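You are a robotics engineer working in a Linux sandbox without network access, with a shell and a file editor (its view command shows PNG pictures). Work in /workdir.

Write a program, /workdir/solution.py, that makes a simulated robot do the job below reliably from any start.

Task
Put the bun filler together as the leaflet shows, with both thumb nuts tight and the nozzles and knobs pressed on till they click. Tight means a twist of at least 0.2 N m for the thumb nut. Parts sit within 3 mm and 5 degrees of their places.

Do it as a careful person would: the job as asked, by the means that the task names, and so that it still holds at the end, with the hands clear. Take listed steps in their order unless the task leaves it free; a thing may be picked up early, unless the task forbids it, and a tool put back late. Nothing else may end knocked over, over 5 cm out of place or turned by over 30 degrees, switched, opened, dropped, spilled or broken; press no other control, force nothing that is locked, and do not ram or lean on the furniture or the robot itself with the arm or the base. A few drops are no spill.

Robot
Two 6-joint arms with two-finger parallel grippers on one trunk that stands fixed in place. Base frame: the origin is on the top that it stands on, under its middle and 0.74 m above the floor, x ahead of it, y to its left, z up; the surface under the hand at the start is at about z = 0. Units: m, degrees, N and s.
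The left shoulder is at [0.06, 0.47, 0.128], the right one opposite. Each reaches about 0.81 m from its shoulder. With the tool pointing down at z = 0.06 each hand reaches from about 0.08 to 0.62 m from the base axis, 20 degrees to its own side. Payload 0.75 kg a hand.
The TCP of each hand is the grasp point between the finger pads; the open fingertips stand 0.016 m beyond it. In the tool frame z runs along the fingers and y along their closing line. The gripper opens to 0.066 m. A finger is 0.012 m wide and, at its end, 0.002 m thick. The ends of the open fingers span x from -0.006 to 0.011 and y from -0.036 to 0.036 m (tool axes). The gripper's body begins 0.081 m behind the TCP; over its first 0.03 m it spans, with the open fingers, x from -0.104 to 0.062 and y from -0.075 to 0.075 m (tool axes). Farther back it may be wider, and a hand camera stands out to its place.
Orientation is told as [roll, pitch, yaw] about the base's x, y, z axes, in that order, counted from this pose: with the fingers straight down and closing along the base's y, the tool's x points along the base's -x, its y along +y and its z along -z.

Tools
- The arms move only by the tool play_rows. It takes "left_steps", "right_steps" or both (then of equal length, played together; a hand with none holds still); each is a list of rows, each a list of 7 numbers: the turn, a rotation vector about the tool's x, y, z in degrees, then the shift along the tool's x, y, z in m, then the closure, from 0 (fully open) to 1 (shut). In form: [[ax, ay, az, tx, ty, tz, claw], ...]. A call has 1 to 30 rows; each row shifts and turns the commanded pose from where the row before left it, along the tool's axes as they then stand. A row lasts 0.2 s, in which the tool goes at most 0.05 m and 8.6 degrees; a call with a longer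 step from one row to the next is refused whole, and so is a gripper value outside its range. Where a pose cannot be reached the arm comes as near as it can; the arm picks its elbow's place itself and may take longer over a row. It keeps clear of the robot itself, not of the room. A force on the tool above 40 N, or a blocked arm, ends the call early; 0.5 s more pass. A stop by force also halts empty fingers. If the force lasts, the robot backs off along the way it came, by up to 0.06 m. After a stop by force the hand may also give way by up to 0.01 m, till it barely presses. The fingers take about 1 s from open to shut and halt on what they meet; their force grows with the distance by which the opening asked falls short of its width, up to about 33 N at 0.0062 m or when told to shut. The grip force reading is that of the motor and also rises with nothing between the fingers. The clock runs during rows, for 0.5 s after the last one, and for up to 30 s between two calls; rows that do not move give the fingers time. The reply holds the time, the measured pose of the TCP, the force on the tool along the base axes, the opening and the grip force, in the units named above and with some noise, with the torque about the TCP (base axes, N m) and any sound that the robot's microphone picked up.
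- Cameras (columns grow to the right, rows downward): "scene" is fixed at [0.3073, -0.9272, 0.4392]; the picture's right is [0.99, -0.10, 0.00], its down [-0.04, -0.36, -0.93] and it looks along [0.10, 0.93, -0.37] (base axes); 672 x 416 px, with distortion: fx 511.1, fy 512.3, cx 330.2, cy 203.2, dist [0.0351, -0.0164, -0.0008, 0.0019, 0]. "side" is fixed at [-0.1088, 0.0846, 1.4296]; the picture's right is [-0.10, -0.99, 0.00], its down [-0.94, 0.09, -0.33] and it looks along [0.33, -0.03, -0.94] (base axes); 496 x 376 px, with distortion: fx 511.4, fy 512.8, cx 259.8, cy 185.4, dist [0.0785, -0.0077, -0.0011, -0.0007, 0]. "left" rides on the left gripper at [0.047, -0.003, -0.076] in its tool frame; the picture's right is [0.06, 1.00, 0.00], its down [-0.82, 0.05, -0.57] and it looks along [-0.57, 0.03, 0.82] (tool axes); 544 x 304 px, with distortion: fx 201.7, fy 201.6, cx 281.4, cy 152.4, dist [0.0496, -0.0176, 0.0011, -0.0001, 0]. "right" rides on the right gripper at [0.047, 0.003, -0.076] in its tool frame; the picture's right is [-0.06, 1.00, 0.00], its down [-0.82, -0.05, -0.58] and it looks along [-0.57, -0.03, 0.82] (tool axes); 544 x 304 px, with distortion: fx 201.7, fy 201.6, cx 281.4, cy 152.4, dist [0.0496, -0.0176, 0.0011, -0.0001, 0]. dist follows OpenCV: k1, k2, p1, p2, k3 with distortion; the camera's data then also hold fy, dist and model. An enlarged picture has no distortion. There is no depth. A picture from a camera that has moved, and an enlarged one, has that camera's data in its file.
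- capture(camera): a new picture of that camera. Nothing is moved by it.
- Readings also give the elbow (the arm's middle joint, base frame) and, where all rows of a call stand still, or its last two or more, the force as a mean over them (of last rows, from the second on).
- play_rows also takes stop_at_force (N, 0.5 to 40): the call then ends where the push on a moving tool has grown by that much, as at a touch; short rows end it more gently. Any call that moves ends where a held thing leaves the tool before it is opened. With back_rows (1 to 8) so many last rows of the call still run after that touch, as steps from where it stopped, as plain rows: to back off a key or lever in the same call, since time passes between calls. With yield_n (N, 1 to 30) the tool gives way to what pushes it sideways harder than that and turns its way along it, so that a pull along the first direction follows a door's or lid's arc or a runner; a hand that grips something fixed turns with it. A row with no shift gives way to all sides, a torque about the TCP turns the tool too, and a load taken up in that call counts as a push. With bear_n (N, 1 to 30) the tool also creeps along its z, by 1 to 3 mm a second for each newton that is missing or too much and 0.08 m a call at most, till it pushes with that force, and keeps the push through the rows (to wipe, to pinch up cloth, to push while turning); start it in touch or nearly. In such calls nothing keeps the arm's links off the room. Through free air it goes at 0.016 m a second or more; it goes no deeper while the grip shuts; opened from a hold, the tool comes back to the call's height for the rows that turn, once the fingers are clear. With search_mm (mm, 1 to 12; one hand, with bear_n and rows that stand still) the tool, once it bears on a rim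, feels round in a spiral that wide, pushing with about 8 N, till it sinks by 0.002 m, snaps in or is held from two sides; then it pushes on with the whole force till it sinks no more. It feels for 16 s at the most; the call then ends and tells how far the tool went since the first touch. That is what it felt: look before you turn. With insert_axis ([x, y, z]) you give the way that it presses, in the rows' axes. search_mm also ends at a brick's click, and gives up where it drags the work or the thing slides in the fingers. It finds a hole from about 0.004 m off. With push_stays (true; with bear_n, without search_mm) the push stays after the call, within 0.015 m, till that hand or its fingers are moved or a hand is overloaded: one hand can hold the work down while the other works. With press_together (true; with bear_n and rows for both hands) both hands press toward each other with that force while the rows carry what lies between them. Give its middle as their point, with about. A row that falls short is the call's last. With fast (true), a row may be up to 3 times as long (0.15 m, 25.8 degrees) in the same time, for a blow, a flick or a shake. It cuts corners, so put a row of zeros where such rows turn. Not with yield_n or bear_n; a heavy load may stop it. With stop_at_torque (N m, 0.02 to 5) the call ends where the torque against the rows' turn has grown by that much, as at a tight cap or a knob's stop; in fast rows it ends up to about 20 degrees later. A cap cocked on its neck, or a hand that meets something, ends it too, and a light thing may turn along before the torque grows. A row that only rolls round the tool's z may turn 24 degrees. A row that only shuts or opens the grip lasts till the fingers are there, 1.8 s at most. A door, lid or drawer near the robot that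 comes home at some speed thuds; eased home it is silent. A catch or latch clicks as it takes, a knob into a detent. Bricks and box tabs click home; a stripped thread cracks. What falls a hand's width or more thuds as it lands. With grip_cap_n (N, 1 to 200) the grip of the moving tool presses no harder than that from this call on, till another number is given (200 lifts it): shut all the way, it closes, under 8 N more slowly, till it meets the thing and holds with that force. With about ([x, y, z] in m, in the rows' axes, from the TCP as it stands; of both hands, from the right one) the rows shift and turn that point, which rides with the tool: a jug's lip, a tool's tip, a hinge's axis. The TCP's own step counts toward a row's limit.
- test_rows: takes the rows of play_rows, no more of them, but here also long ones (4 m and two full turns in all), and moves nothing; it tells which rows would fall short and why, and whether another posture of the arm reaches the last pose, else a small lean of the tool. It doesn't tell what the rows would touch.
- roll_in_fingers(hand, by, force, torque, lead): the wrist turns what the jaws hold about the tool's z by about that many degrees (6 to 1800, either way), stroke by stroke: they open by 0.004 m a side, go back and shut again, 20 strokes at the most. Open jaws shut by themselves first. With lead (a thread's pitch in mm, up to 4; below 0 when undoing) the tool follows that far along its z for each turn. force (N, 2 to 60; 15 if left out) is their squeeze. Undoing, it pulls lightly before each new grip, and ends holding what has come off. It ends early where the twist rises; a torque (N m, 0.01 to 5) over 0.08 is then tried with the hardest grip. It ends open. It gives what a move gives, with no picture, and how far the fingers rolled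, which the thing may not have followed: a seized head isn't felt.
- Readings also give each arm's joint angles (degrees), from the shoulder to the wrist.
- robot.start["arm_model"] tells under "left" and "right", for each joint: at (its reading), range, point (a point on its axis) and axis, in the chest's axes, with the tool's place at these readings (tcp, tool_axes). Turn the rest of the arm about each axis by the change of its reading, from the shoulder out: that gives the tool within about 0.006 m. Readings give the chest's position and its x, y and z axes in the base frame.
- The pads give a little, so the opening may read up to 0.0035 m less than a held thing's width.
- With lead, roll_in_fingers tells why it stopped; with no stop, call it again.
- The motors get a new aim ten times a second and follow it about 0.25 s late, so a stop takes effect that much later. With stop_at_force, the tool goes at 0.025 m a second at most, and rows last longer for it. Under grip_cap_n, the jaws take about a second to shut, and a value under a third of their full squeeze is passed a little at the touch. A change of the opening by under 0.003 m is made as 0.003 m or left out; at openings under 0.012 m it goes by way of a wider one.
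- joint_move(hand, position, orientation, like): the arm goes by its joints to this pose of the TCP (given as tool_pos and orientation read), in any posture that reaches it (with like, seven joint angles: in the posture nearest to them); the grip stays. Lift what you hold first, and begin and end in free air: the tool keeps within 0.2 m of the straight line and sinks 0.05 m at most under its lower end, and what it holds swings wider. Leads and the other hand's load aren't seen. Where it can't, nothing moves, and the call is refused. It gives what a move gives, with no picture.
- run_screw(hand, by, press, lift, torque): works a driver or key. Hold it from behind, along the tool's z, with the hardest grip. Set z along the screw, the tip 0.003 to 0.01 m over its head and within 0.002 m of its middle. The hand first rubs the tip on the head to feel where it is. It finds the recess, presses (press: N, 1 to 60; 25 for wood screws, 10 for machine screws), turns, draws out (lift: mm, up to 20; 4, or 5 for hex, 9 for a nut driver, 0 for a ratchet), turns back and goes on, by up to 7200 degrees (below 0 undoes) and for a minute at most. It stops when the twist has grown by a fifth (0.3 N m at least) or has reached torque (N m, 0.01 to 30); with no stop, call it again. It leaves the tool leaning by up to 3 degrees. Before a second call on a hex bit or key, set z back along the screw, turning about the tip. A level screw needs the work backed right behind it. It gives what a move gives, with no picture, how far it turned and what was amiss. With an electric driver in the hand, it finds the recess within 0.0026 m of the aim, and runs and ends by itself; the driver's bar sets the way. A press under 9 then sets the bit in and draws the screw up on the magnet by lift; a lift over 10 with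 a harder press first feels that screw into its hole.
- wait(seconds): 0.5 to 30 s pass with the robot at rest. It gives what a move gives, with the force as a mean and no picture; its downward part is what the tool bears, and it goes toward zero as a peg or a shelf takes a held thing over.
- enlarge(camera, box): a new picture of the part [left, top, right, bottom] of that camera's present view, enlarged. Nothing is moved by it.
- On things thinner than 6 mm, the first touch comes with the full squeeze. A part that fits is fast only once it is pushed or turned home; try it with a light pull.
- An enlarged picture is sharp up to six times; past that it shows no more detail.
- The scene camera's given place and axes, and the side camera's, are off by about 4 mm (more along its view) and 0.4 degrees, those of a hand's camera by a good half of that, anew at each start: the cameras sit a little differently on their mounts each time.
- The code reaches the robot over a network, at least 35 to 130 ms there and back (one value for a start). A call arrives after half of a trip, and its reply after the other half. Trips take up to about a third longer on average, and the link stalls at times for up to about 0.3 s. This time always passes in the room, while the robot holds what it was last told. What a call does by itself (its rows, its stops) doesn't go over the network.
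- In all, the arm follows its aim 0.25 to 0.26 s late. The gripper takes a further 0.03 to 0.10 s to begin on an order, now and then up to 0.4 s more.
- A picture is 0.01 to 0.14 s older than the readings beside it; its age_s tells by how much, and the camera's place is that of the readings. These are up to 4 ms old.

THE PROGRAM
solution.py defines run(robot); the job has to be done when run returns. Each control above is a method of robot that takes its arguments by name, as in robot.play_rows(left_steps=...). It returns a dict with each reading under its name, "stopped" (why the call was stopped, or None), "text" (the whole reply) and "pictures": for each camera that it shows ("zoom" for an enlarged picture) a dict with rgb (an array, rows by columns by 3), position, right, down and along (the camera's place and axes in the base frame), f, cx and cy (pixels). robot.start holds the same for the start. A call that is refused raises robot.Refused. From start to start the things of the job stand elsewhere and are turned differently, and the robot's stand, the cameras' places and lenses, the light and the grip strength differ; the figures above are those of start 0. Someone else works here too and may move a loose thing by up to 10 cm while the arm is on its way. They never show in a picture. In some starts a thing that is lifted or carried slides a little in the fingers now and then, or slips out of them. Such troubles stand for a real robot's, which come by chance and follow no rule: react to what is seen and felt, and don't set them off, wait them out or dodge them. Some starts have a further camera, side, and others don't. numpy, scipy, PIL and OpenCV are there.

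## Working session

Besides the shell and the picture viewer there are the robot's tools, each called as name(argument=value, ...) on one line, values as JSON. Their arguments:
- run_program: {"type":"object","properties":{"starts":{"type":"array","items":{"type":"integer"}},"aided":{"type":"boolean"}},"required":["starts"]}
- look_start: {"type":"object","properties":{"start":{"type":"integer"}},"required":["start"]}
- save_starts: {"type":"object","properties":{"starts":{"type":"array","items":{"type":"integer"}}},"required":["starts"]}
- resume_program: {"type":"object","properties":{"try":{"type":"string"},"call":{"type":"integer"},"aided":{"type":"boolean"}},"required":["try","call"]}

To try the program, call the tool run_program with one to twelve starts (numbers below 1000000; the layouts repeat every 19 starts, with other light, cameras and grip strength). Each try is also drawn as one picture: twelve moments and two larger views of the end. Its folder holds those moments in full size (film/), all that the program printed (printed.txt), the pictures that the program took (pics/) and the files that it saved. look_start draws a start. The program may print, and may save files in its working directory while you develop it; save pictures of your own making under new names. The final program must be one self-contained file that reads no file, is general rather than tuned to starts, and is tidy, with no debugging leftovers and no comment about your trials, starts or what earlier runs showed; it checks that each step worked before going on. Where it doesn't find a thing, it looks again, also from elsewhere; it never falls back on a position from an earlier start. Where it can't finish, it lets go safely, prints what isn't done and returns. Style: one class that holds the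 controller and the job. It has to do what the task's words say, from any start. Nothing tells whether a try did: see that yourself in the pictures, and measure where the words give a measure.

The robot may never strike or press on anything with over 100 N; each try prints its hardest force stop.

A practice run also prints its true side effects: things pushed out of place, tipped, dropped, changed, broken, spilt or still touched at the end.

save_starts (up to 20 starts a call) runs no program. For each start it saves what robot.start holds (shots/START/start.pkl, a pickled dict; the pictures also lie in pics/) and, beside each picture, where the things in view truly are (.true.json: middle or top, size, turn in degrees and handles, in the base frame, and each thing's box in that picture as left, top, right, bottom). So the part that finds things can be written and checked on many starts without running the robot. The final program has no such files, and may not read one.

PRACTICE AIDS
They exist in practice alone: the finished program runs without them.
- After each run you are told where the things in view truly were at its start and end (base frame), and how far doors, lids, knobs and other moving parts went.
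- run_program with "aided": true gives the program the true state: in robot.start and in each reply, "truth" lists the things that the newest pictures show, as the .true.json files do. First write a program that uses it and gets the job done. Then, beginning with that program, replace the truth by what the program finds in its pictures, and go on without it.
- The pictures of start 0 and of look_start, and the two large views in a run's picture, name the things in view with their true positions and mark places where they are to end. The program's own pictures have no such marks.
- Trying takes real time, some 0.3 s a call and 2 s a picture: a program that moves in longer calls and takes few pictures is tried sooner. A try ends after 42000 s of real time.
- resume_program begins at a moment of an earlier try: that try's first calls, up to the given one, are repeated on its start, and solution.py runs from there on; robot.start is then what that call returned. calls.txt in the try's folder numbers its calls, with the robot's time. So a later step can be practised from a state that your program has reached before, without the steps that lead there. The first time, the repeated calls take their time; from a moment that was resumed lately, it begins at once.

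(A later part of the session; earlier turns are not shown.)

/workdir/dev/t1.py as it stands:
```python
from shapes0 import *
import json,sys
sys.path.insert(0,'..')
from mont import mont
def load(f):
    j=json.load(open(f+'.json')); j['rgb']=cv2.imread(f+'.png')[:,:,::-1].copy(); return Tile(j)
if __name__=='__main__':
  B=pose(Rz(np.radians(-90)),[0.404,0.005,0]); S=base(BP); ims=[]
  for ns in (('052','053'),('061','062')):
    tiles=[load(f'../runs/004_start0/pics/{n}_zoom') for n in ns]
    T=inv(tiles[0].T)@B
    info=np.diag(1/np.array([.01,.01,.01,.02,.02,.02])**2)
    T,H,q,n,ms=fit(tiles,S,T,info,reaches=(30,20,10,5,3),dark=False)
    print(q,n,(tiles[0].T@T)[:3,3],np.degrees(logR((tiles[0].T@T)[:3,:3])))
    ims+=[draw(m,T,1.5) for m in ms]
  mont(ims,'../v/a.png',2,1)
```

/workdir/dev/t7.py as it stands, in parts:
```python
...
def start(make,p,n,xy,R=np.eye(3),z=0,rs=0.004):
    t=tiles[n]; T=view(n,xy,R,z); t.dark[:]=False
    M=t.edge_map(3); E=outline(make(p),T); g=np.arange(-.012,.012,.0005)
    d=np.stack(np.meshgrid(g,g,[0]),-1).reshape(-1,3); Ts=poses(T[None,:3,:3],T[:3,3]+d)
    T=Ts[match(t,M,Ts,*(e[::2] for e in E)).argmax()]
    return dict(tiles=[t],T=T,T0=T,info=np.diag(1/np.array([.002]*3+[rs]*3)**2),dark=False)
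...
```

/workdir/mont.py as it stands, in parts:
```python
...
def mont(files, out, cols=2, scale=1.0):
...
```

```bash
cd /workdir; cat dev/kin.py; cat dev/vis.py
```

```text
import numpy as np
from scipy.spatial.transform import Rotation as Rot
DOWN=np.diag([-1.,1,-1])
def rotv(v): return Rot.from_rotvec(v).as_matrix()
def logR(R): return Rot.from_matrix(R).as_rotvec()
def Rz(a): c,s=np.cos(a),np.sin(a); return np.array([[c,-s,0],[s,c,0],[0,0,1.]])
def Ry(a): c,s=np.cos(a),np.sin(a); return np.array([[c,0,s],[0,1,0],[-s,0,c]])
def Rx(a): c,s=np.cos(a),np.sin(a); return np.array([[1,0,0],[0,c,-s],[0,s,c]])
def pose(R=np.eye(3),p=(0,0,0)):
    T=np.eye(4); T[:3,:3]=R; T[:3,3]=p; return T
def inv(T): return pose(T[:3,:3].T,-T[:3,:3].T@T[:3,3])
def from_rpy(p,o): return pose(Rot.from_euler('xyz',o,degrees=True).as_matrix()@DOWN,p)
def to_rpy(T): return Rot.from_matrix(T[:3,:3]@DOWN).as_euler('xyz',degrees=True)
UP=0.30585; BEND=np.radians(11.227); FORE=0.3; HAND=0.1997
def shoulder(h): return np.array([0.06,0.47 if h=='left' else -0.47,0.1281])
def fk(h,q):
    # q: azimuth, shoulder, elbow, forearm roll, wrist, hand roll (radians, same sense for both arms)
    R=Rz(q[0]); p=shoulder(h)+R@Ry(q[1]+BEND)[:,2]*UP
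    R=R@Ry(q[1]+q[2]); p=p+R[:,2]*FORE
    R=R@Rz(q[3])@Ry(q[4])@Rz(q[5])
    return pose(R,p+R[:,2]*HAND)
def ik(h,T):
    w=T[:3,3]-T[:3,2]*HAND-shoulder(h)
    a=np.arctan2(w[1],w[0]); r=np.hypot(w[0],w[1]); d=np.linalg.norm(w)
    e=np.arccos(np.clip((d*d-UP*UP-FORE*FORE)/(2*UP*FORE),-1,1))
    s=np.arctan2(r,w[2])-np.arctan2(FORE*np.sin(e),UP+FORE*np.cos(e))
    M=(Rz(a)@Ry(s+e)).T@T[:3,:3]
    return np.array([a,s-BEND,e+BEND,np.arctan2(M[1,2],M[0,2]),np.arccos(np.clip(M[2,2],-1,1)),np.arctan2(M[2,1],-M[2,0])])
def row(A,B,claw):
    D=inv(A)@B
    return [*np.degrees(logR(D[:3,:3])).tolist(),*D[:3,3].tolist(),claw]
def read(r,h): return from_rpy(r[h+'_tool_pos'],r[h+'_orientation'])
def jac(h,q):
    T=fk(h,q); J=np.zeros((6,6))
    for j in range(6):
        d=np.zeros(6); d[j]=1e-5; U=fk(h,q+d)
        J[:3,j]=(U[:3,3]-T[:3,3])/1e-5; J[3:,j]=logR(U[:3,:3]@T[:3,:3].T)/1e-5
    return J
import numpy as np, cv2
from kin import *
def unit(v): return v/np.maximum(np.linalg.norm(v,axis=-1,keepdims=True),1e-12)
def move(T,P): return P@T[:3,:3].T+T[:3,3]
def twist(x): return pose(rotv(x[3:]),x[:3])

class Lathe:
    def __init__(s,profile,at=(0,0,0),step=1.6,plain=()):
        s.at=np.array(at,float)/1000; s.rz=np.array(profile,float)/1000; s.step=step/1000
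        d=np.diff(s.rz,axis=0); s.length=np.hypot(*d.T); s.n=np.c_[d[:,1],-d[:,0]]/s.length[:,None]
        s.R=s.rz[:,0].max(); s.lo=s.rz[:,1].min(); s.hi=s.rz[:,1].max()
        P=[];T=[];A=[];B=[];W=[]
        closed=np.allclose(s.rz[0],s.rz[-1])
        for i,(r,z) in enumerate(s.rz[:-1] if closed else s.rz):
            if r<1e-4: continue
            a=(i-1)%len(d) if closed else max(i-1,0); b=min(i,len(d)-1)
            k=int(np.clip(2*np.pi*r/s.step,16,90)); th=(np.arange(k)+0.37)*2*np.pi/k; c,si=np.cos(th),np.sin(th)
            P.append(np.c_[r*c,r*si,z+0*c]); T.append(np.c_[-si,c,0*c])
            A.append(np.c_[s.n[a,0]*c,s.n[a,0]*si,s.n[a,1]+0*c]); B.append(np.c_[s.n[b,0]*c,s.n[b,0]*si,s.n[b,1]+0*c])
            crease=0 if i in plain or min(s.length[a],s.length[b])<0.0016 else (0.6 if a==b or s.n[a]@s.n[b]<0.9 else 0)
            concave=s.n[a,0]*s.n[b,1]-s.n[a,1]*s.n[b,0]<0
            W.append(np.c_[crease+0*c,(0 if concave or a==b else 1)+0*c])
        s.P,s.T,s.A,s.B,s.W=map(np.vstack,(P,T,A,B,W))
        s.sides=[(i,(np.arange(k)+0.5)/k) for i in range(len(d)) if s.n[i,0]>0.2 and s.length[i]>0.002 for k in [int(np.clip(s.length[i]/s.step,2,30))]]
    def edges(s,eye):
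        o=eye-s.at; v=unit(o-s.P); fa=(v*s.A).sum(1); fb=(v*s.B).sum(1)
        w=np.where((fa>0)&(fb>0),s.W[:,0],np.where((fa>0)|(fb>0),s.W[:,1],0))
        P,T,N,W=[s.P],[s.T],[unit(s.A+s.B)],[w]
        rho=np.hypot(o[0],o[1])+1e-9; az=np.arctan2(o[1],o[0])
        for i,u in s.sides:
            (r0,z0),(r1,z1),(nr,nz)=s.rz[i],s.rz[i+1],s.n[i]
            c=(r0-nz*(o[2]-z0)/nr)/rho
            if abs(c)>=1: continue
            for th in (az+np.arccos(c),az-np.arccos(c)):
                e=np.array([np.cos(th),np.sin(th)]); r=r0+(r1-r0)*u
                P.append(np.c_[r[:,None]*e,z0+(z1-z0)*u]); T.append(np.tile([*(-nz*e),nr],(len(u),1))); N.append(np.tile([*(nr*e),nz],(len(u),1))); W.append(np.ones(len(u)))
        return np.vstack(P)+s.at,np.vstack(T),np.vstack(N),np.concatenate(W)
    def hides(s,eye,P):
        o=eye-s.at; D=P-eye; out=np.zeros(len(P),bool)
        c=np.array([0,0,(s.lo+s.hi)/2])-o; dd=(D*D).sum(1); t=np.clip(D@c/dd,0,1)
        k=np.flatnonzero(((D*t[:,None]-c)**2).sum(1)<s.R**2+(s.hi-s.lo)**2/4+1e-7)
        if not len(k): return out
        D=D[k]; r0,z0=s.rz[:-1].T; dr,dz=np.diff(s.rz,axis=0).T
        dz=np.where(np.abs(dz)<1e-6,1e-6,dz)
        a2=(D[:,:2]**2).sum(1)[:,None]; b2=(D[:,:2]@o[:2])[:,None]; c2=o[:2]@o[:2]
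        m0=r0*dz+dr*(o[2]-z0); m1=dr*D[:,2:]
        A=dz*dz*a2-m1*m1; B=dz*dz*b2-m0*m1; C=dz*dz*c2-m0*m0
        disc=B*B-A*C; root=np.sqrt(np.maximum(disc,0)); hit=np.zeros(len(k),bool); A=np.where(A==0,1e-30,A)
        for t in ((-B-root)/A,(-B+root)/A):
            u=(o[2]+t*D[:,2:]-z0)/dz
            hit|=((disc>=0)&(t>0)&(t<1)&(u>=0)&(u<=1)).any(1)
        out[k]=hit
        return out

class Slab:
    def __init__(s,size,lo,hi,holes=(),at=(0,0),step=2.5,foot=1.0,round=0.0):
        s.round=round/1000
        s.lo=np.array([at[0]-size[0]/2,at[1]-size[1]/2,lo])/1000; s.hi=np.array([at[0]+size[0]/2,at[1]+size[1]/2,hi])/1000
        s.holes=np.array(holes,float).reshape(-1,3)/1000
        P=[];T=[];A=[];B=[];W=[]; E=np.eye(3)
        for i in range(3):
            j,k=(i+1)%3,(i+2)%3; n=int(np.clip((s.hi[i]-s.lo[i])*1000/step,2,90)); u=(np.arange(n)+0.5)/n
            for sj in (-1,1):
                for sk in (-1,1):
                    p=np.zeros((n,3)); p[:,i]=s.lo[i]+u*(s.hi[i]-s.lo[i]); p[:,j]=(s.hi if sj>0 else s.lo)[j]; p[:,k]=(s.hi if sk>0 else s.lo)[k]
                    P.append(p); T.append(np.tile(E[i],(n,1))); A.append(np.tile(sj*E[j],(n,1))); B.append(np.tile(sk*E[k],(n,1)))
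                    W.append(np.tile([0.4,foot if i<2 and p[0,2]==s.lo[2] else 1.0],(n,1)))
        for x,y,r in s.holes:
            n=int(np.clip(2*np.pi*r*1000/1.6,16,60)); th=np.arange(n)*2*np.pi/n; c,si=np.cos(th),np.sin(th)
            for z,sg in ((s.lo[2],-1),(s.hi[2],1)):
                P.append(np.c_[x+r*c,y+r*si,z+0*c]); T.append(np.c_[-si,c,0*c]); A.append(np.c_[-c,-si,0*c]); B.append(np.tile(sg*E[2],(n,1))); W.append(np.tile([0.6,1.0],(n,1)))
        s.P,s.T,s.A,s.B,s.W=map(np.vstack,(P,T,A,B,W))
    def edges(s,eye):
        v=eye-s.P; fa=(v*s.A).sum(1); fb=(v*s.B).sum(1)
        both=(fa>0)&(fb>0); N=np.where(both[:,None],unit(s.A+s.B),unit(np.abs(fb)[:,None]*s.A+np.abs(fa)[:,None]*s.B))
        return s.P+s.round*(N-s.A-s.B),s.T,N,np.where(both,s.W[:,0]*(0.3 if s.round else 1),np.where((fa>0)|(fb>0),s.W[:,1],0))
    def hides(s,eye,P):
        D=P-eye; D=np.where(D==0,1e-12,D); a,b=(s.lo+s.round/3-eye)/D,(s.hi-s.round/3-eye)/D
        t0=np.minimum(a,b).max(1); t1=np.minimum(np.maximum(a,b).min(1),1)
        hit=(t0<t1)&(t1>0)
        for x,y,r in s.holes:
            hit&=~np.all([np.hypot(eye[0]+t*D[:,0]-x,eye[1]+t*D[:,1]-y)<r for t in (t0,t1)],0)
        return hit

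class Tile:
    def __init__(s,pic):
        rgb=pic['rgb']; s.f=float(pic['f']); s.c=np.array([pic['cx'],pic['cy']],float)-0.5
        s.T=pose(np.c_[pic['right'],pic['down'],pic['along']],pic['position'])
        U,_,V=np.linalg.svd(s.T[:3,:3]); s.T[:3,:3]=U@V
        s.rgb=rgb; s.h,s.w=rgb.shape[:2]
        g=cv2.GaussianBlur(np.log(rgb.astype(np.float32)+25),(0,0),0.7)
        s.gx=cv2.Scharr(g,cv2.CV_32F,1,0)/32; s.gy=cv2.Scharr(g,cv2.CV_32F,0,1)/32
        s.noise=float(np.median(np.abs(s.gx[::3,::3]))*1.5)
        s.dark=cv2.dilate(cv2.erode((cv2.blur(rgb,(3,3)).max(2)<38).astype(np.uint8),np.ones((3,3))),np.ones((7,7)))>0
    def project(s,X): return X[...,:2]/np.maximum(X[...,2:],1e-4)*s.f+s.c
    def inside(s,uv,m=2): return (uv[...,0]>m)&(uv[...,0]<s.w-1-m)&(uv[...,1]>m)&(uv[...,1]<s.h-1-m)
    def edge_map(s,slack):
        xx,yy,xy=(cv2.GaussianBlur(a.sum(2),(0,0),0.8) for a in (s.gx*s.gx,s.gy*s.gy,s.gx*s.gy))
        c,d=xx-yy,2*xy; m=np.hypot(c,d)+1e-12; e=m/(m+6*np.median(m[::3,::3]))
        disc=cv2.getStructuringElement(cv2.MORPH_ELLIPSE,(2*slack+1,)*2)
        M=np.stack([cv2.GaussianBlur(cv2.dilate((e*np.maximum((c*np.cos(a)+d*np.sin(a))/m,0)**2).astype(np.float32),disc),(0,0),0.5+slack/2) for a in np.arange(8)*np.pi/4])
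        M=M-0.6*np.roll(M,4,0)
        M[:,s.dark]=0.1
        return M
    def profiles(s,uv,n,reach):
        t=n@np.array([[0,1.],[-1,0]]); o=np.arange(-reach,reach+1,dtype=np.float32)
        gx=gy=0
        for side in (-1.3,0,1.3):
            m=((uv+side*t)[:,None]+o[None,:,None]*n[:,None]).astype(np.float32)
            gx=gx+cv2.remap(s.gx,m,None,cv2.INTER_LINEAR); gy=gy+cv2.remap(s.gy,m,None,cv2.INTER_LINEAR)
        nx,ny=n[:,0,None,None].astype(np.float32),n[:,1,None,None].astype(np.float32)
        a=np.sqrt(((gx*nx+gy*ny)**2).sum(2))/5.2; b=np.sqrt(((gy*nx-gx*ny)**2).sum(2))/5.2
        return a,b
    def peaks(s,uv,n,reach,keep=5):
        a,b=s.profiles(uv,n,reach+1)
        l,m,r=a[:,:-2],a[:,1:-1],a[:,2:]
        g=np.maximum(m-1.3*b[:,1:-1]-0.8*s.noise,0); g=np.where((m>l)&(m>=r),g*g/(g*g+(2*s.noise+0.002)**2),0)
        off=np.arange(-reach,reach+1)+0.5*(r-l)/np.maximum(2*m-l-r,1e-9)
        g=g*(0.7+0.3*m/np.maximum(m.max(1,keepdims=True),1e-9))
        k=np.argsort(-g,1)[:,:keep]
        return np.take_along_axis(off,k,1).clip(-99,99),np.take_along_axis(g,k,1)

def outline(shapes,T,others=()):
    """T: body to camera. others: (shapes, T) that may hide it."""
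    eye=inv(T)[:3,3]
    P,Tg,N,W=(np.concatenate(x) for x in zip(*(sh.edges(eye) for sh in shapes)))
    k=W>0; P,Tg,N,W=P[k],Tg[k],N[k],W[k]
    L=P+N*0.00015+unit(eye-P)*0.0003; k=np.ones(len(P),bool)
    for sh in shapes: k[k]=~sh.hides(eye,L[k])
    for group,U in others:
        V=inv(U)@T; e=move(V,eye)
        for sh in group: k[k]=~sh.hides(e,move(V,L[k]))
    return P[k],Tg[k],W[k]

def measure(tile,T,P,Tg,W,reach,dark=True):
    X=move(T,P); uv=tile.project(X); k=tile.inside(uv)&(X[:,2]>0.02)
    d=tile.project(X+Tg@T[:3,:3].T*1e-4)-uv; ln=np.linalg.norm(d,axis=1); k&=ln>0.2e-4*tile.f/np.maximum(X[:,2],0.02)
    if dark: k[k]=~tile.dark[uv[k,1].round().astype(int),uv[k,0].round().astype(int)]
    n=unit(d[k])@np.array([[0,1.],[-1,0]])
    if not k.any(): return None
    off,g=tile.peaks(uv[k],n,reach)
    return dict(P=P[k],W=W[k],n=n,s=(uv[k]*n).sum(1)[:,None]+off,g=g,tile=tile)

def solve(ms,T,T0,info,sigmas):
    """Twist is taken in the body frame."""
    for sg in sigmas:
        H=np.zeros((6,6)); b=np.zeros(6); tot=0; good=0
        for m in ms:
            tile=m['tile']; X=move(T,m['P']); n=m['n']
            r=m['s']-(tile.project(X)*n).sum(1)[:,None]
            w=m['g']*np.exp(-0.5*(r/sg)**2); sw=w.sum(1)
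            mean=(w*r).sum(1)/(sw+1e-12); wt=m['W']*sw/(sw+0.25)
            G=np.c_[n,-(n*X[:,:2]).sum(1)/X[:,2]]*(tile.f/X[:,2:])@T[:3,:3]
            J=np.c_[G,np.cross(m['P'],G)]
            H+=J.T@(J*wt[:,None]); b+=J.T@(wt*mean)
            m['r']=mean; m['wt']=wt; m['hit']=w.max(1); tot+=m['W'].sum(); good+=m['W']@m['hit']
        H/=sg*sg*4; b/=sg*sg*4
        D=inv(T0)@T; e=np.r_[D[:3,3],logR(D[:3,:3])]
        T=T@twist(np.linalg.solve(H+info,b-info@e))
    return T,H,good/max(tot,1e-9),tot

def fit(tiles,shapes,T,info,others=(),reaches=(10,5,3),dark=True):
    T0=T
    for i,reach in enumerate(reaches):
        E=outline(shapes,T,others)
        ms=[m for t in tiles for m in [measure(t,T,*E,reach,dark)] if m]
        if not ms: return T,np.zeros((6,6)),0,0,[]
        T,H,q,n=solve(ms,T,T0,info,np.geomspace(reach*0.5,max(reach*0.2,0.7),8))
    return T,H,q,n,ms

def draw(m,T,scale=1):
    tile=m['tile']; im=np.ascontiguousarray(tile.rgb[:,:,::-1])
    im=cv2.resize(im,None,fx=scale,fy=scale,interpolation=cv2.INTER_CUBIC)
    uv=(tile.project(move(T,m['P']))+0.5)*scale-0.5
    for p,h in zip(uv,m.get('hit',np.ones(len(uv)))):
        cv2.circle(im,tuple((p*16).round().astype(int)),12,(0,255,0) if h>0.4 else (0,0,255),-1,cv2.LINE_AA,4)
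    return im

def match(tile,M,Ts,P,Tg,W):
    """Ts: n x 4 x 4, body to camera."""
    R=Ts[:,:3,:3].astype(np.float32); X=P.astype(np.float32)@R.transpose(0,2,1)+Ts[:,None,:3,3].astype(np.float32); D=Tg.astype(np.float32)@R.transpose(0,2,1)
    uv=tile.project(X); d=D[...,:2]*X[...,2:]-X[...,:2]*D[...,2:]
    b=np.round(np.arctan2(d[...,0],-d[...,1])*8/np.pi).astype(int)%8
    k=tile.inside(uv)&(X[...,2]>0.02); uv=np.where(k[...,None],uv+0.5,0).astype(int)
    return np.where(k,M[b,uv[...,1],uv[...,0]],0.1)@W/W.sum()
def poses(R,p):
    T=np.zeros((max(len(R),len(p)),4,4)); T[:,:3,:3]=R; T[:,:3,3]=p; T[:,3,3]=1; return T
```

```bash
cd /workdir; cat dev/simple.py; cat dev/shapes1.py; cat dev/t7.py; cat mont.py; cat dev/plot.py
```

```text
from kin import *
import pickle
def tool(h,p,tilt=0,yaw=0,roll=0):
    d=np.array(p)-shoulder(h); a=np.arctan2(d[1],d[0])
    return pose(Rz(a)@Ry(-np.radians(tilt))@Rx(np.radians(roll))@Rz(np.radians(yaw))@DOWN,p)
class S:
    def __init__(s,robot): s.robot=robot; s.log=[]; s.cmd={}; s.claw={'left':0,'right':0}
    def jm(s,h,T):
        s.r=s.robot.joint_move(hand=h, position=T[:3,3].tolist(), orientation=to_rpy(T).tolist()); s.cmd[h]=T; return s.r
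    def go(s,h,T):
        a,b=ik(h,s.cmd[h]),ik(h,T); n=int(np.ceil(max(np.abs(b-a).max()/np.radians(4),np.linalg.norm(T[:3,3]-s.cmd[h][:3,3])/0.03,1)))
        rows=[]
        for k in range(1,n+1):
            U=fk(h,a+(b-a)*k/n); rows.append(row(s.cmd[h],U,s.claw[h])); s.cmd[h]=U
        for i in range(0,n,30): r=s.robot.play_rows(**{h+'_steps':rows[i:i+30]})
        if r['stopped']: print(r['stopped'])
        s.r=s.robot.play_rows(**{h+'_steps':[[0,0,0,0,0,0,s.claw[h]]]*2})
        return s.r
    def grip(s,h,c):
        s.claw[h]=c; s.r=s.robot.play_rows(**{h+'_steps':[[0,0,0,0,0,0,c]]*2}); return s.r
    def shoot(s,cam,tag,boxes):
        P=[s.robot.enlarge(camera=cam,box=list(b))['pictures']['zoom'] for b in boxes]
        s.log.append(dict(tag=tag,cam=cam,cmd=dict(s.cmd),r={k:v for k,v in s.r.items() if k!='text'},P=P))
    def zoom(s,cam,p,z,tag):
        P=s.robot.start['pictures'][cam]
        d=np.array(p)-P['position']; u=P['cx']+P['f']*d@P['right']/(d@P['along']); v=P['cy']+P['f']*d@P['down']/(d@P['along'])
        H,W=P['rgb'].shape[:2]; w=W/z/2; h=H/z/2
        s.shoot(cam,tag,[[max(0,u-w),max(0,v-h),min(W,u+w),min(H,v+h)]])
    def save(s): pickle.dump(s.log,open('log.pkl','wb'))
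from vis import *
def ring(x,y): return Lathe([(13.5,36),(13.5,43.5),(13,44),(11.3,44),(10.8,43.5),(10.8,36)],(x,y,0))
BASE=[Slab((330,125),4,36,step=4,foot=0.8,round=3)]+[Lathe([(13.45,36),(13.45,43.75),(11,43.75),(11,36)],(x,y,0)) for x in (34,88) for y in (17.5,-38.5)]
BASE+=[Lathe([(11.5,36),(11.5,43),(3.95,43),(3.95,67),(3,68),(0,68)],(x,17.5,0)) for x in (-24,146)]
BASE+=[Lathe([(20,36),(20,44),(50,76),(50,151),(47.5,151),(47.5,78),(0,44)],(-112,5.5,0),step=3)]
from bundle import *
from t1 import load, mont
import pickle
def G(p): return type('G',(),p)
def valve(p): g=G(p); return [Lathe([(0,0),(g.r1-.5,0),(g.r1,.5),(g.r1,g.h1),(g.r2,g.h1),(g.r2,g.h-g.c),(g.r2-g.c,g.h),(0,g.h)],step=1)]
def guide(p): g=G(p); return [Lathe([(g.ri,0),(g.r1,0),(g.r1,g.h1),(g.r2,g.h1),(g.r2,g.h),(g.ri,g.h),(g.ri,0)],step=1)]
def nut(p): g=G(p); return [Lathe([(g.ri,0),(g.r1,0),(g.r1,g.h1),(g.r2,g.h1),(g.r2,g.h2),(g.r3,g.h),(g.ri,g.h),(g.ri,0)],step=1,plain=(5,))]
def knob(p): g=G(p); return [Lathe([(0,0),(g.r1,0),(g.r1,g.h1),(g.r2,g.h),(0,g.h)],step=1)]
def piston(p): g=G(p); return [Lathe([(0,0),(g.r1,0),(g.r1,g.h1),(g.r2,g.h1),(g.r2,g.h2),(g.r3,g.h2),(g.r3,g.h-1),(g.r3-1,g.h),(0,g.h)],step=1)]
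def barrel(p): g=G(p); return [Lathe([(g.ri,0),(g.r1,0),(g.r1,g.h1),(g.r2,g.h1),(g.r2,g.h-1),(g.r2-1,g.h),(g.ri,g.h),(g.ri,0)],step=1)]
def nozzle(p): g=G(p); return [Lathe([(0,24),(g.ri,24),(g.ri,0),(g.r1,0),(g.r1,g.h1),(g.r2,g.h2),(g.r3,g.h2),(g.r4,g.h),(0,g.h)],step=1)]
def lid(p): g=G(p); return [Lathe([(0,0),(g.r1,0),(g.r1,g.h1),(g.r2,g.h1),(g.r2,g.h2),(g.r3,g.h2),(g.r4,g.h3),(g.r5,g.h),(0,g.h)],step=1)]
def plate(p): g=G(p); return [Slab((g.L,g.W),0,g.h,[(-g.a,0,g.ra),(g.a,0,g.ra),(-g.b,0,g.rb),(g.b,0,g.rb)])]
def bar(p): g=G(p); return [Slab((g.L,g.W),0,g.h,[(-g.a,0,g.ra),(g.a,0,g.ra)])]
_,views=pickle.load(open('base_fit.pkl','rb'))
tiles={n:load(f'../runs/004_start0/pics/0{n}_zoom') for n in range(52,66)}
B=pose(Rz(np.radians(-90)),[0.404,0.005,0])
def view(n,xy,R=np.eye(3),z=0):
    W=(views[0]['T'] if n<61 else views[1]['T'])@inv(B)
    T=inv(tiles[n].T)@pose(R,[*xy,z])
    T=W@pose(R,[*xy,z])
    return T
def start(make,p,n,xy,R=np.eye(3),z=0,rs=0.004):
    t=tiles[n]; T=view(n,xy,R,z); t.dark[:]=False
    M=t.edge_map(3); E=outline(make(p),T); g=np.arange(-.012,.012,.0005)
    d=np.stack(np.meshgrid(g,g,[0]),-1).reshape(-1,3); Ts=poses(T[None,:3,:3],T[:3,3]+d)
    T=Ts[match(t,M,Ts,*(e[::2] for e in E)).argmax()]
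    return dict(tiles=[t],T=T,T0=T,info=np.diag(1/np.array([.002]*3+[rs]*3)**2),dark=False)
def lying(yaw): return Rz(np.radians(yaw))@Ry(np.pi/2)
def ground(n,u,v,z):
    t=tiles[n]; C=inv(view(n,(0,0))); d=C[:3,:3]@[(u-t.c[0])/t.f,(v-t.c[1])/t.f,1]; return (C[:3,3]+d*(z-C[2,3])/d[2])
n1=ground(65,(849-645)/1.3,(640-488)/1.3,.018); n1b=ground(65,(1040-645)/1.3,(620-488)/1.3,.018); y1=np.degrees(np.arctan2(*(n1b-n1)[1::-1]))
n2=ground(65,(1065-645)/1.3,(821-488)/1.3,.018); n2b=ground(65,(902-645)/1.3,(914-488)/1.3,.018); y2=np.degrees(np.arctan2(*(n2b-n2)[1::-1]))
kn=ground(59,55,258,0.009)[:2]; print(n1,y1,n2,y2,kn)
jobs=[(valve,dict(r1=10,h1=8,r2=6,h=22,c=1),[(56,(.444,-.332)),(59,(.323,-.285))]),
(guide,dict(r1=14,h1=7,r2=18.5,h=16,ri=7.5),[(56,(.47,-.263))]),
(nut,dict(r1=10,h1=8,r2=14,h2=19.5,r3=8,h=22,ri=4.2),[(59,(.34,-.228))]),
(knob,dict(r1=11,h1=16,r2=7.5,h=19),[(59,kn),(65,kn)]),
(piston,dict(r1=14,h1=12,r2=7,h2=66,r3=4,h=88),[(55,(.638,-.284))]),
(barrel,dict(r1=23,h1=7,r2=18,ri=14.3,h=70),[(54,(.245,.395))]),
(nozzle,dict(ri=14,r1=18,h1=28,r2=6,h2=36,r3=4,r4=3.2,h=68),[(65,n1[:2],lying(y1),.018,.03),(65,n2[:2],lying(y2),.018,.03),(60,n2[:2],lying(y2),.018,.03)]),
(lid,dict(r1=47,h1=7,r2=52,h2=11,r3=11,r4=12,h3=33,r5=10,h=36),[(58,(.585,.338))]),
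(plate,dict(L=200,W=56,h=9,a=27,ra=19,b=85,rb=5),[(57,(.17,.075),Rz(np.radians(67)),0,.01),(63,(.17,.075),Rz(np.radians(67)),0,.01)]),
(bar,dict(L=100,W=26,h=14,a=27,ra=4.7),[(64,(.381,.266),Rz(np.radians(-153)),0,.01)])]
ims=[]
for make,p,vs in jobs:
    V=[start(make,p,*v) for v in vs]
    print(make.__name__,end=' ')
    p=bundle(make,p,list(p),V,[(8,3)]*3+[(6,2)]*4+[(4,1)]*6,sig0=1)
    for v in V[:3]:
        m=v['ms'][0]; uv=m['tile'].project(move(v['T'],m['P'])); lo,hi=uv.min(0)-8,uv.max(0)+8; sc=min(390/(hi-lo).max(),4)
        im=draw(m,v['T'],sc); lo=np.maximum(lo*sc,0).astype(int); ims.append(im[lo[1]:lo[1]+390,lo[0]:lo[0]+390])
mont(ims,'../v/a.png',5,1)
import sys, cv2, numpy as np
def mont(files, out, cols=2, scale=1.0):
    ims=[cv2.imread(f) if isinstance(f,str) else f for f in files]
    ims=[cv2.resize(i,None,fx=scale,fy=scale,interpolation=cv2.INTER_CUBIC if scale>1 else cv2.INTER_AREA) for i in ims]
    h=max(i.shape[0] for i in ims); w=max(i.shape[1] for i in ims)
    rows=(len(ims)+cols-1)//cols
    M=np.zeros((rows*h,cols*w,3),np.uint8)
    for k,i in enumerate(ims):
        M[(k//cols)*h:(k//cols)*h+i.shape[0],(k%cols)*w:(k%cols)*w+i.shape[1]]=i
    cv2.imwrite(out,M)
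if __name__=='__main__':
    mont(sys.argv[4:],sys.argv[1],int(sys.argv[2]),float(sys.argv[3]))
import numpy as np, cv2
COL=[(200,0,0),(0,0,220),(0,150,0),(0,140,220),(150,0,150),(90,90,90),(150,150,0),(0,0,0)]
def panel(series,title='',w=600,h=260,ylim=None,line=True):
    im=np.full((h,w,3),255,np.uint8)
    xs=np.concatenate([np.asarray(s[0],float) for s in series]); ys=np.concatenate([np.asarray(s[1],float) for s in series])
    x0,x1=xs.min(),xs.max(); y0,y1=ylim or (ys.min(),ys.max())
    if x1==x0: x1+=1
    if y1==y0: y1+=1
    P=lambda x,y:(int(45+(x-x0)/(x1-x0)*(w-55)),int(h-20-(y-y0)/(y1-y0)*(h-40)))
    def ticks(a,b):
        s=10**np.floor(np.log10((b-a)/3)); s*=1 if (b-a)/s<7 else (2 if (b-a)/s<14 else 5)
        return np.arange(np.ceil(a/s),np.floor(b/s)+1)*s
    for y in ticks(y0,y1):
        cv2.line(im,P(x0,y),P(x1,y),(220,220,220) if abs(y)>1e-9 else (150,150,150)); cv2.putText(im,f'{y:.3g}',(2,P(x0,y)[1]+4),0,0.38,(0,0,0))
    for x in ticks(x0,x1):
        cv2.line(im,P(x,y0),P(x,y1),(230,230,230)); cv2.putText(im,f'{x:.3g}',(P(x,y0)[0]-8,h-5),0,0.38,(0,0,0))
    for k,s in enumerate(series):
        pts=[P(x,y) for x,y in zip(s[0],s[1])]
        if line: cv2.polylines(im,[np.array(pts)],False,COL[k%8],1,cv2.LINE_AA)
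        for p in pts: cv2.circle(im,p,2,COL[k%8],-1)
    cv2.putText(im,title,(50,13),0,0.45,(0,0,0))
    return im
def grid(ps,out,cols=2):
    while len(ps)%cols: ps.append(np.full_like(ps[0],255))
    cv2.imwrite(out,np.vstack([np.hstack(ps[i:i+cols]) for i in range(0,len(ps),cols)]))
```

```bash
cd /workdir; ls shots/0 shots/0/pics; python3 mont.py v/a.png 2 1.0 shots/0/pics/000_scene.png shots/0/pics/000_side.png shots/0/pics/000_left.png shots/0/pics/000_right.png; python3 -c "
import json
t=json.load(open('shots/0/pics/000_side.true.json'))
print(json.dumps(t)[:1500])
import pickle
s=pickle.load(open('shots/0/start.pkl','rb'))
print(s.keys())
"
```

```text
shots/0:
pics
start.pkl

shots/0/pics:
000_left.json
000_left.png
000_left.true.json
000_right.json
000_right.png
000_right.true.json
000_scene.json
000_scene.png
000_scene.true.json
000_side.json
000_side.png
000_side.true.json
{"time_s": 0.0, "things": [{"name": "filler base", "centre": [0.404, 0.005, 0.076], "size": [0.33, 0.125, 0.151], "yaw": -90.0, "tilt": 0, "foot_top_z": [0.0, 0.151], "box": [214, 144, 327, 204]}, {"name": "inlet valve", "centre": [0.282, 0.111, 0.011], "size": [0.02, 0.02, 0.022], "yaw": -2.0, "tilt": 0, "foot_top_z": [0.0, 0.022], "box": [234, 217, 240, 225]}, {"name": "outlet valve", "centre": [0.475, -0.188, 0.011], "size": [0.02, 0.02, 0.022], "yaw": 172.0, "tilt": 0, "foot_top_z": [0.0, 0.022]}, {"name": "pump barrel", "centre": [0.193, 0.233, 0.035], "size": [0.046, 0.046, 0.07], "yaw": -137.0, "tilt": 0, "foot_top_z": [0.0, 0.07], "box": [187, 245, 205, 265]}, {"name": "piston", "centre": [0.638, -0.284, 0.044], "size": [0.028, 0.028, 0.088], "yaw": 81.0, "tilt": 0, "foot_top_z": [0.0, 0.088], "box": [348, 84, 359, 103]}, {"name": "rod guide", "centre": [0.47, -0.263, 0.008], "size":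 [0.037, 0.037, 0.016], "yaw": 119.0, "tilt": 0, "foot_top_z": [0.0, 0.016], "box": [349, 142, 362, 154]}, {"name": "inlet valve", "centre": [0.323, -0.285, 0.011], "size": [0.02, 0.02, 0.022], "yaw": 68.0, "tilt": 0, "foot_top_z": [0.0, 0.022], "box": [367, 191, 374, 198]}, {"name": "outlet valve", "centre": [0.444, -0.332, 0.011], "size": [0.02, 0.02, 0.022], "yaw": -169.0, "tilt": 0, "foot_top_z": [0.0, 0.022], "box": [376, 151, 383, 158]}, {"name": "pump barrel", "centre": [0.245, 0.395, 0.035], "size": [0.046, 0.046, 0.07], "yaw": -36.0, "tilt": 0, "foot_top_z": [0.0, 0.07], "box": [1
dict_keys(['stopped', 'text', 'time_s', 'left_tool_pos', 'left_orientation', 'left_force', 'left_torque', 'left_gripper_width', 'left_gripper_force', 'left_joint angles', 'left_elbow', 'right_tool_pos', 'right_orientation', 'right_force', 'right_torque', 'right_gripper_width', 'right_gripper_force', 'right_joint angles', 'right_elbow', 'chest position', 'chest axes', 'pictures', 'arm_model'])
```

View /workdir/v/a.png

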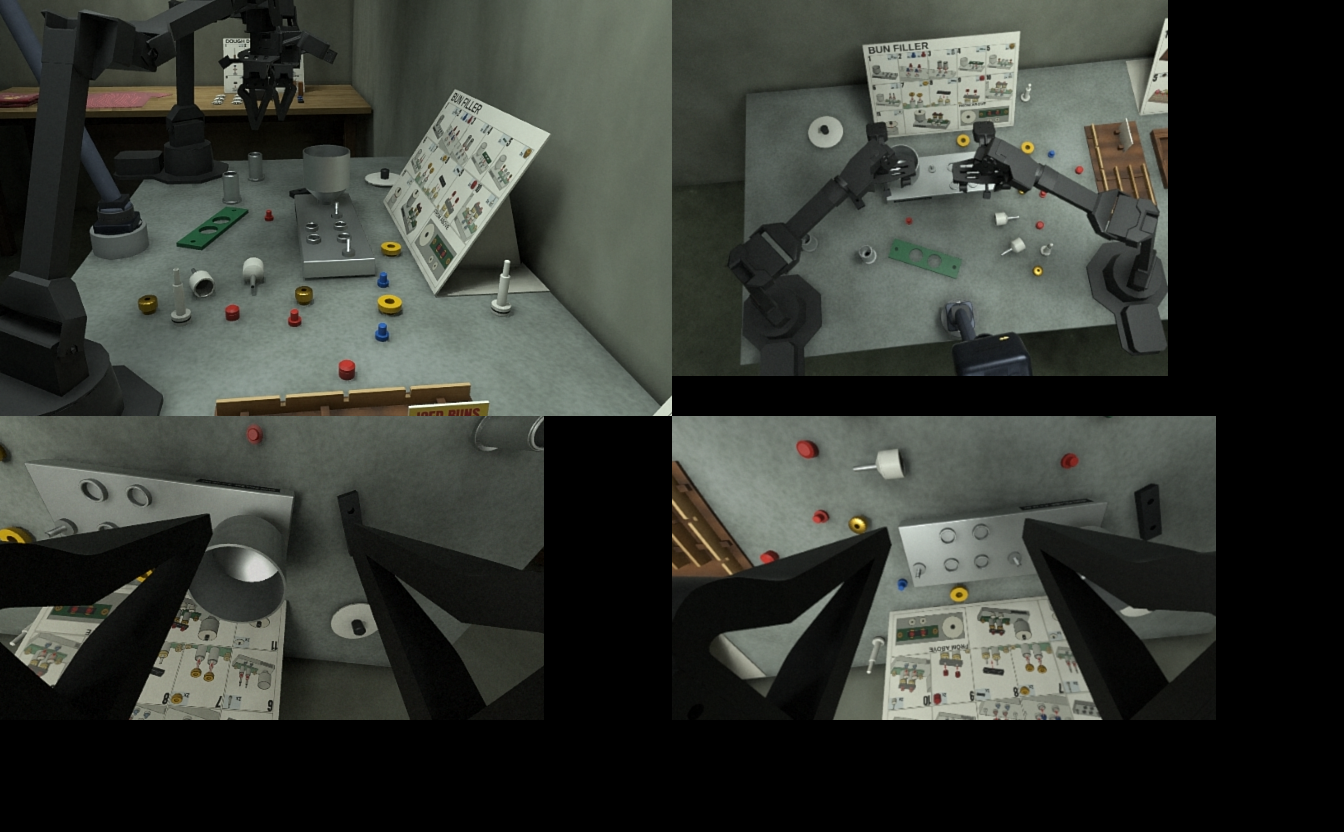

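```bash
cd /workdir; ls runs/003_start0 runs/003_start0/pics runs/004_start0/pics | head -150 | tr '\n' ' '; cat runs/003_start0/calls.txt | head -30
```

```text
runs/003_start0: calls.txt film film.png pics printed.txt solution.py  runs/003_start0/pics: 000_left.json 000_left.png 000_right.json 000_right.png 000_scene.json 000_scene.png 000_side.json 000_side.png 001_zoom.json 001_zoom.png 002_zoom.json 002_zoom.png 003_zoom.json 003_zoom.png 004_zoom.json 004_zoom.png 005_zoom.json 005_zoom.png 006_zoom.json 006_zoom.png 007_zoom.json 007_zoom.png 008_zoom.json 008_zoom.png 009_zoom.json 009_zoom.png  runs/004_start0/pics: 000_left.json 000_left.png 000_right.json 000_right.png 000_scene.json 000_scene.png 000_side.json 000_side.png 051_scene.json 051_scene.png 052_zoom.json 052_zoom.png 053_zoom.json 053_zoom.png 054_zoom.json 054_zoom.png 055_zoom.json 055_zoom.png 056_zoom.json 056_zoom.png 057_zoom.json 057_zoom.png 058_zoom.json 058_zoom.png 059_zoom.json 059_zoom.png 060_zoom.json 060_zoom.png 061_zoom.json 061_zoom.png 062_zoom.json 062_zoom.png 063_zoom.json 063_zoom.png 064_zoom.json 064_zoom.png 065_zoom.json 065_zoom.png 1 0.1 s enlarge
2 0.2 s enlarge
3 0.2 s enlarge
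4 0.3 s enlarge
5 0.4 s enlarge
6 0.5 s enlarge
7 0.6 s enlarge
8 0.7 s enlarge
9 0.7 s enlarge
```

```bash
cd /workdir; python3 mont.py v/a.png 3 0.9 runs/003_start0/pics/00[1-9]_zoom.png; python3 -c "
import cv2; print(cv2.imread('v/a.png').shape)"
```

```text
(1122, 1815, 3)
```

View /workdir/v/a.png

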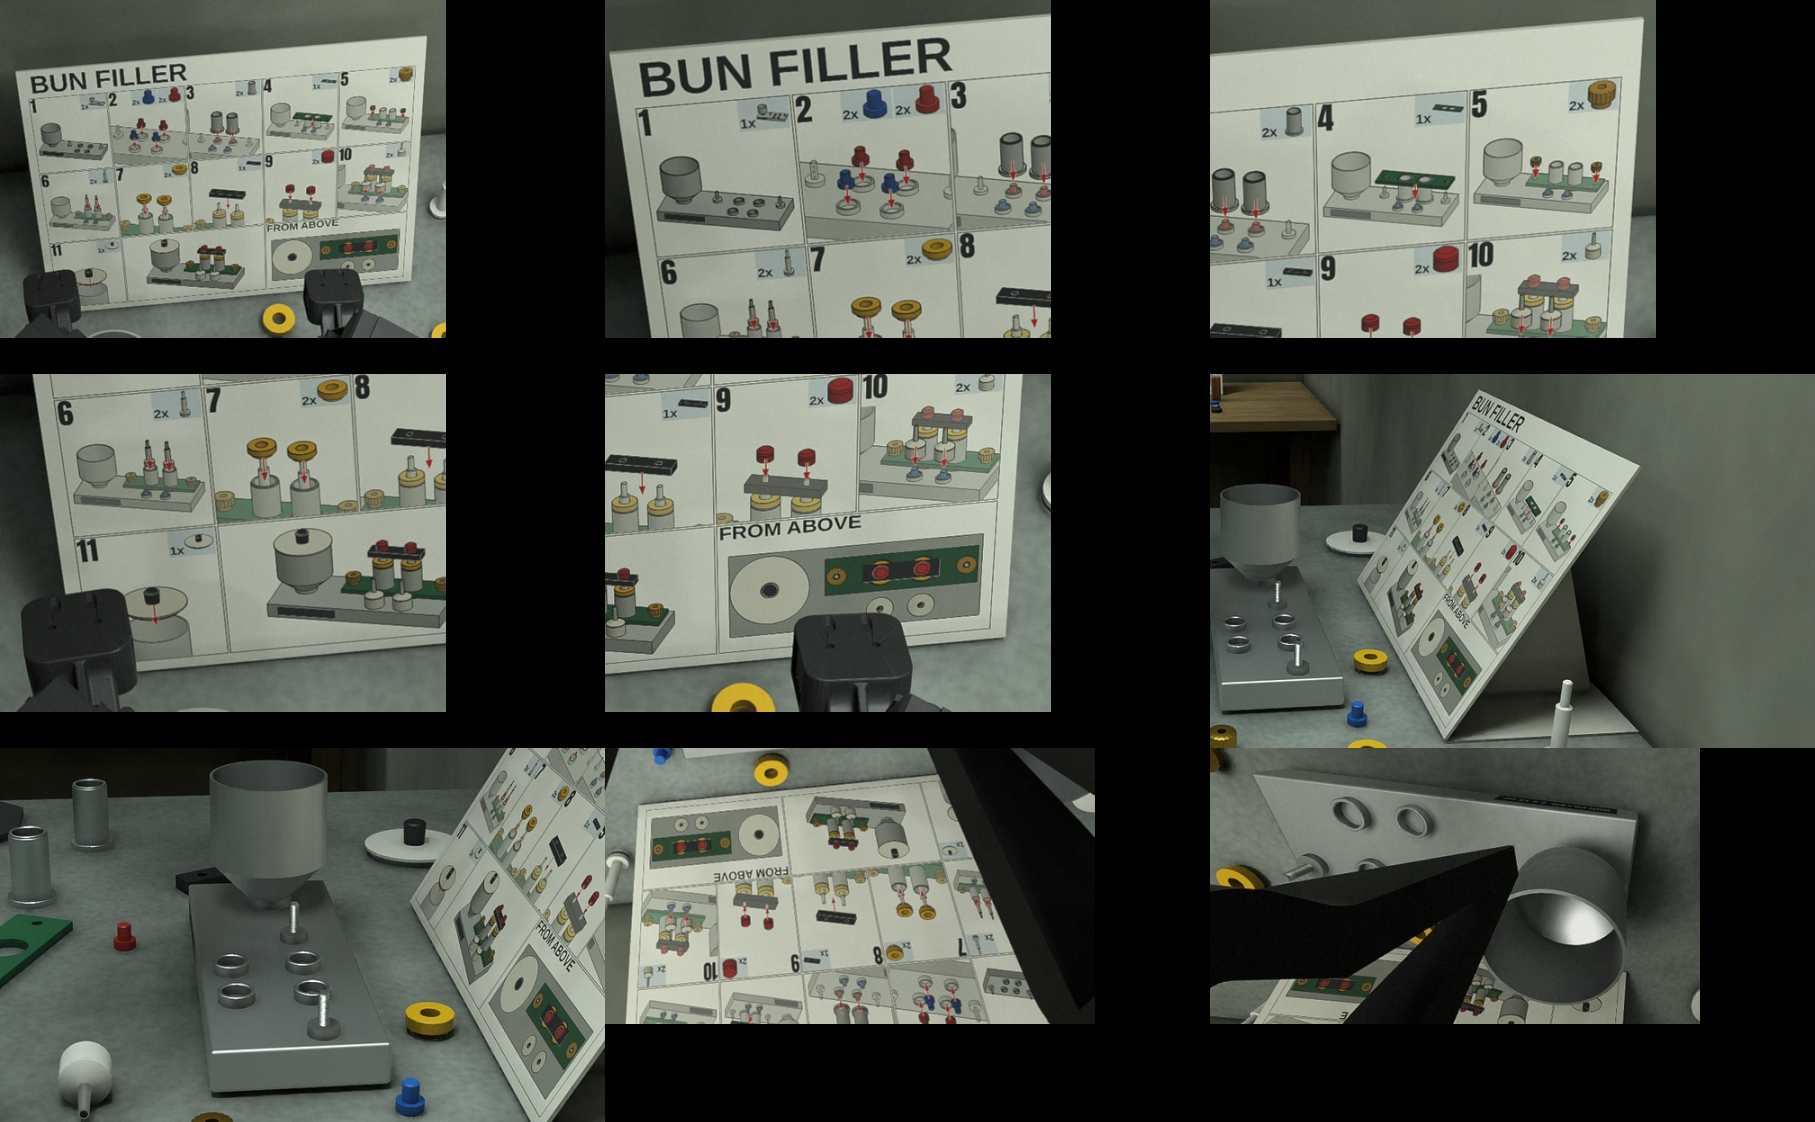

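```bash
cd /workdir/dev; python3 -c "
import pickle,numpy as np,cv2,sys
sys.path.insert(0,'..')
from mont import mont
L=pickle.load(open('../runs/007_start0/log.pkl','rb'))
for i,e in enumerate(L): print(i,e['tag'],e['cam'],e['r']['right_gripper_width'],e['r']['left_gripper_width'],[(round(p['f']),round(p['cx'],2),round(p['cy'],2),p['rgb'].shape) for p in e['P']])
print(L[0]['P'][0].keys())
"; cat t8.py
```

```text
0 grip scene 0.066 0.066 [(975, 371.5, 340.5, (416, 672, 3))]
1 finger scene 0.066 0.066 [(2301, 417.3, 356.9, (416, 672, 3))]
2 grip scene 0.066 0.066 [(975, 371.5, 340.5, (416, 672, 3))]
3 finger scene 0.066 0.066 [(2301, 417.3, 356.9, (416, 672, 3))]
4 grip scene 0.066 0.066 [(975, 371.5, 340.5, (416, 672, 3))]
5 finger scene 0.066 0.066 [(2301, 417.3, 356.9, (416, 672, 3))]
6 hand right 0.066 0.066 [(205, 282.4, 154.8, (307, 544, 3)), (615, 276.0, 281.7, (307, 544, 3))]
7 finger scene 0.066 0.066 [(2301, 417.3, 356.9, (416, 672, 3))]
8 hand right 0.046 0.066 [(205, 282.4, 154.8, (307, 544, 3)), (615, 276.0, 281.7, (307, 544, 3))]
9 finger scene 0.046 0.066 [(2301, 417.3, 356.9, (416, 672, 3))]
10 hand right 0.026 0.066 [(205, 282.4, 154.8, (307, 544, 3)), (615, 276.0, 281.7, (307, 544, 3))]
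11 finger scene 0.026 0.066 [(2301, 417.3, 356.9, (416, 672, 3))]
12 hand right 0.013 0.066 [(205, 282.4, 154.8, (307, 544, 3)), (615, 276.0, 281.7, (307, 544, 3))]
13 finger scene 0.013 0.066 [(2301, 417.3, 356.9, (416, 672, 3))]
14 hand right 0.0 0.066 [(205, 282.4, 154.8, (307, 544, 3)), (615, 276.0, 281.7, (307, 544, 3))]
15 finger scene 0.0 0.066 [(2301, 417.3, 356.9, (416, 672, 3))]
16 top side 0.0655 0.066 [(1539, -186.0, 183.0, (375, 496, 3))]
dict_keys(['position', 'right', 'down', 'along', 'f', 'cx', 'cy', 'age_s', 'rgb'])
from vis import *
from t1 import mont
import pickle
L=pickle.load(open('../runs/007_start0/log.pkl','rb'))
_,views=pickle.load(open('base_fit.pkl','rb'))
B=pose(Rz(np.radians(-90)),[0.404,0.005,0])
dq=np.radians([-0.9,-0.05,-0.1,3.25,-0.9,2.05])
ims=[]
def gamma(im): return np.ascontiguousarray((255*(im[:,:,::-1]/255.)**0.5).astype(np.uint8))
for k,(i,ax) in enumerate(((0,0),(2,1),(1,0),(3,1))):
    l=L[i]; t=Tile(l['P'][0]); Tt=fk('right',ik('right',read(l['r'],'right'))+dq); T=views[0]['T']@inv(B)@Tt
    sc=1.45; im=cv2.resize(gamma(t.rgb),None,fx=sc,fy=sc,interpolation=cv2.INTER_CUBIC)
    st=20 if k<2 else 10; E=np.eye(3)
    def P(a,z): return tuple(((t.project(move(T,(E[ax]*a+E[2]*z)/1000))+.5)*sc).astype(int))
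    for a in range(-140,141,st):
        cv2.line(im,P(a,20),P(a,-240),(0,255,255) if a==0 else (0,160,0),1); cv2.putText(im,str(a),P(a,30),0,0.35,(0,0,255))
    for z in range(-240,21,st):
        cv2.line(im,P(-140,z),P(140,z),(0,255,255) if z==0 else (0,160,0),1); cv2.putText(im,str(z),P(100 if k<2 else 80,z),0,0.4,(0,0,255))
    ims.append(im)
mont(ims,'../v/a.png',2,1)
ims=[]
for l in L[6:]: ims+=[gamma(p['rgb']) for p in l['P']]
mont(ims[:3]+ims[6:9]+ims[12:],'../v/b.png',3,0.9)
```

```bash
cd /workdir/dev; python3 -c "
import pickle,numpy as np,cv2,sys
sys.path.insert(0,'..')
from mont import mont
L=pickle.load(open('../runs/007_start0/log.pkl','rb'))
def gamma(im): return np.ascontiguousarray((255*(im[:,:,::-1]/255.)**0.5).astype(np.uint8))
mont([gamma(L[i]['P'][k]['rgb']) for i in (6,10,12) for k in (0,1)],'../v/a.png',2,1.4)
"
```

```text
(no output)
```

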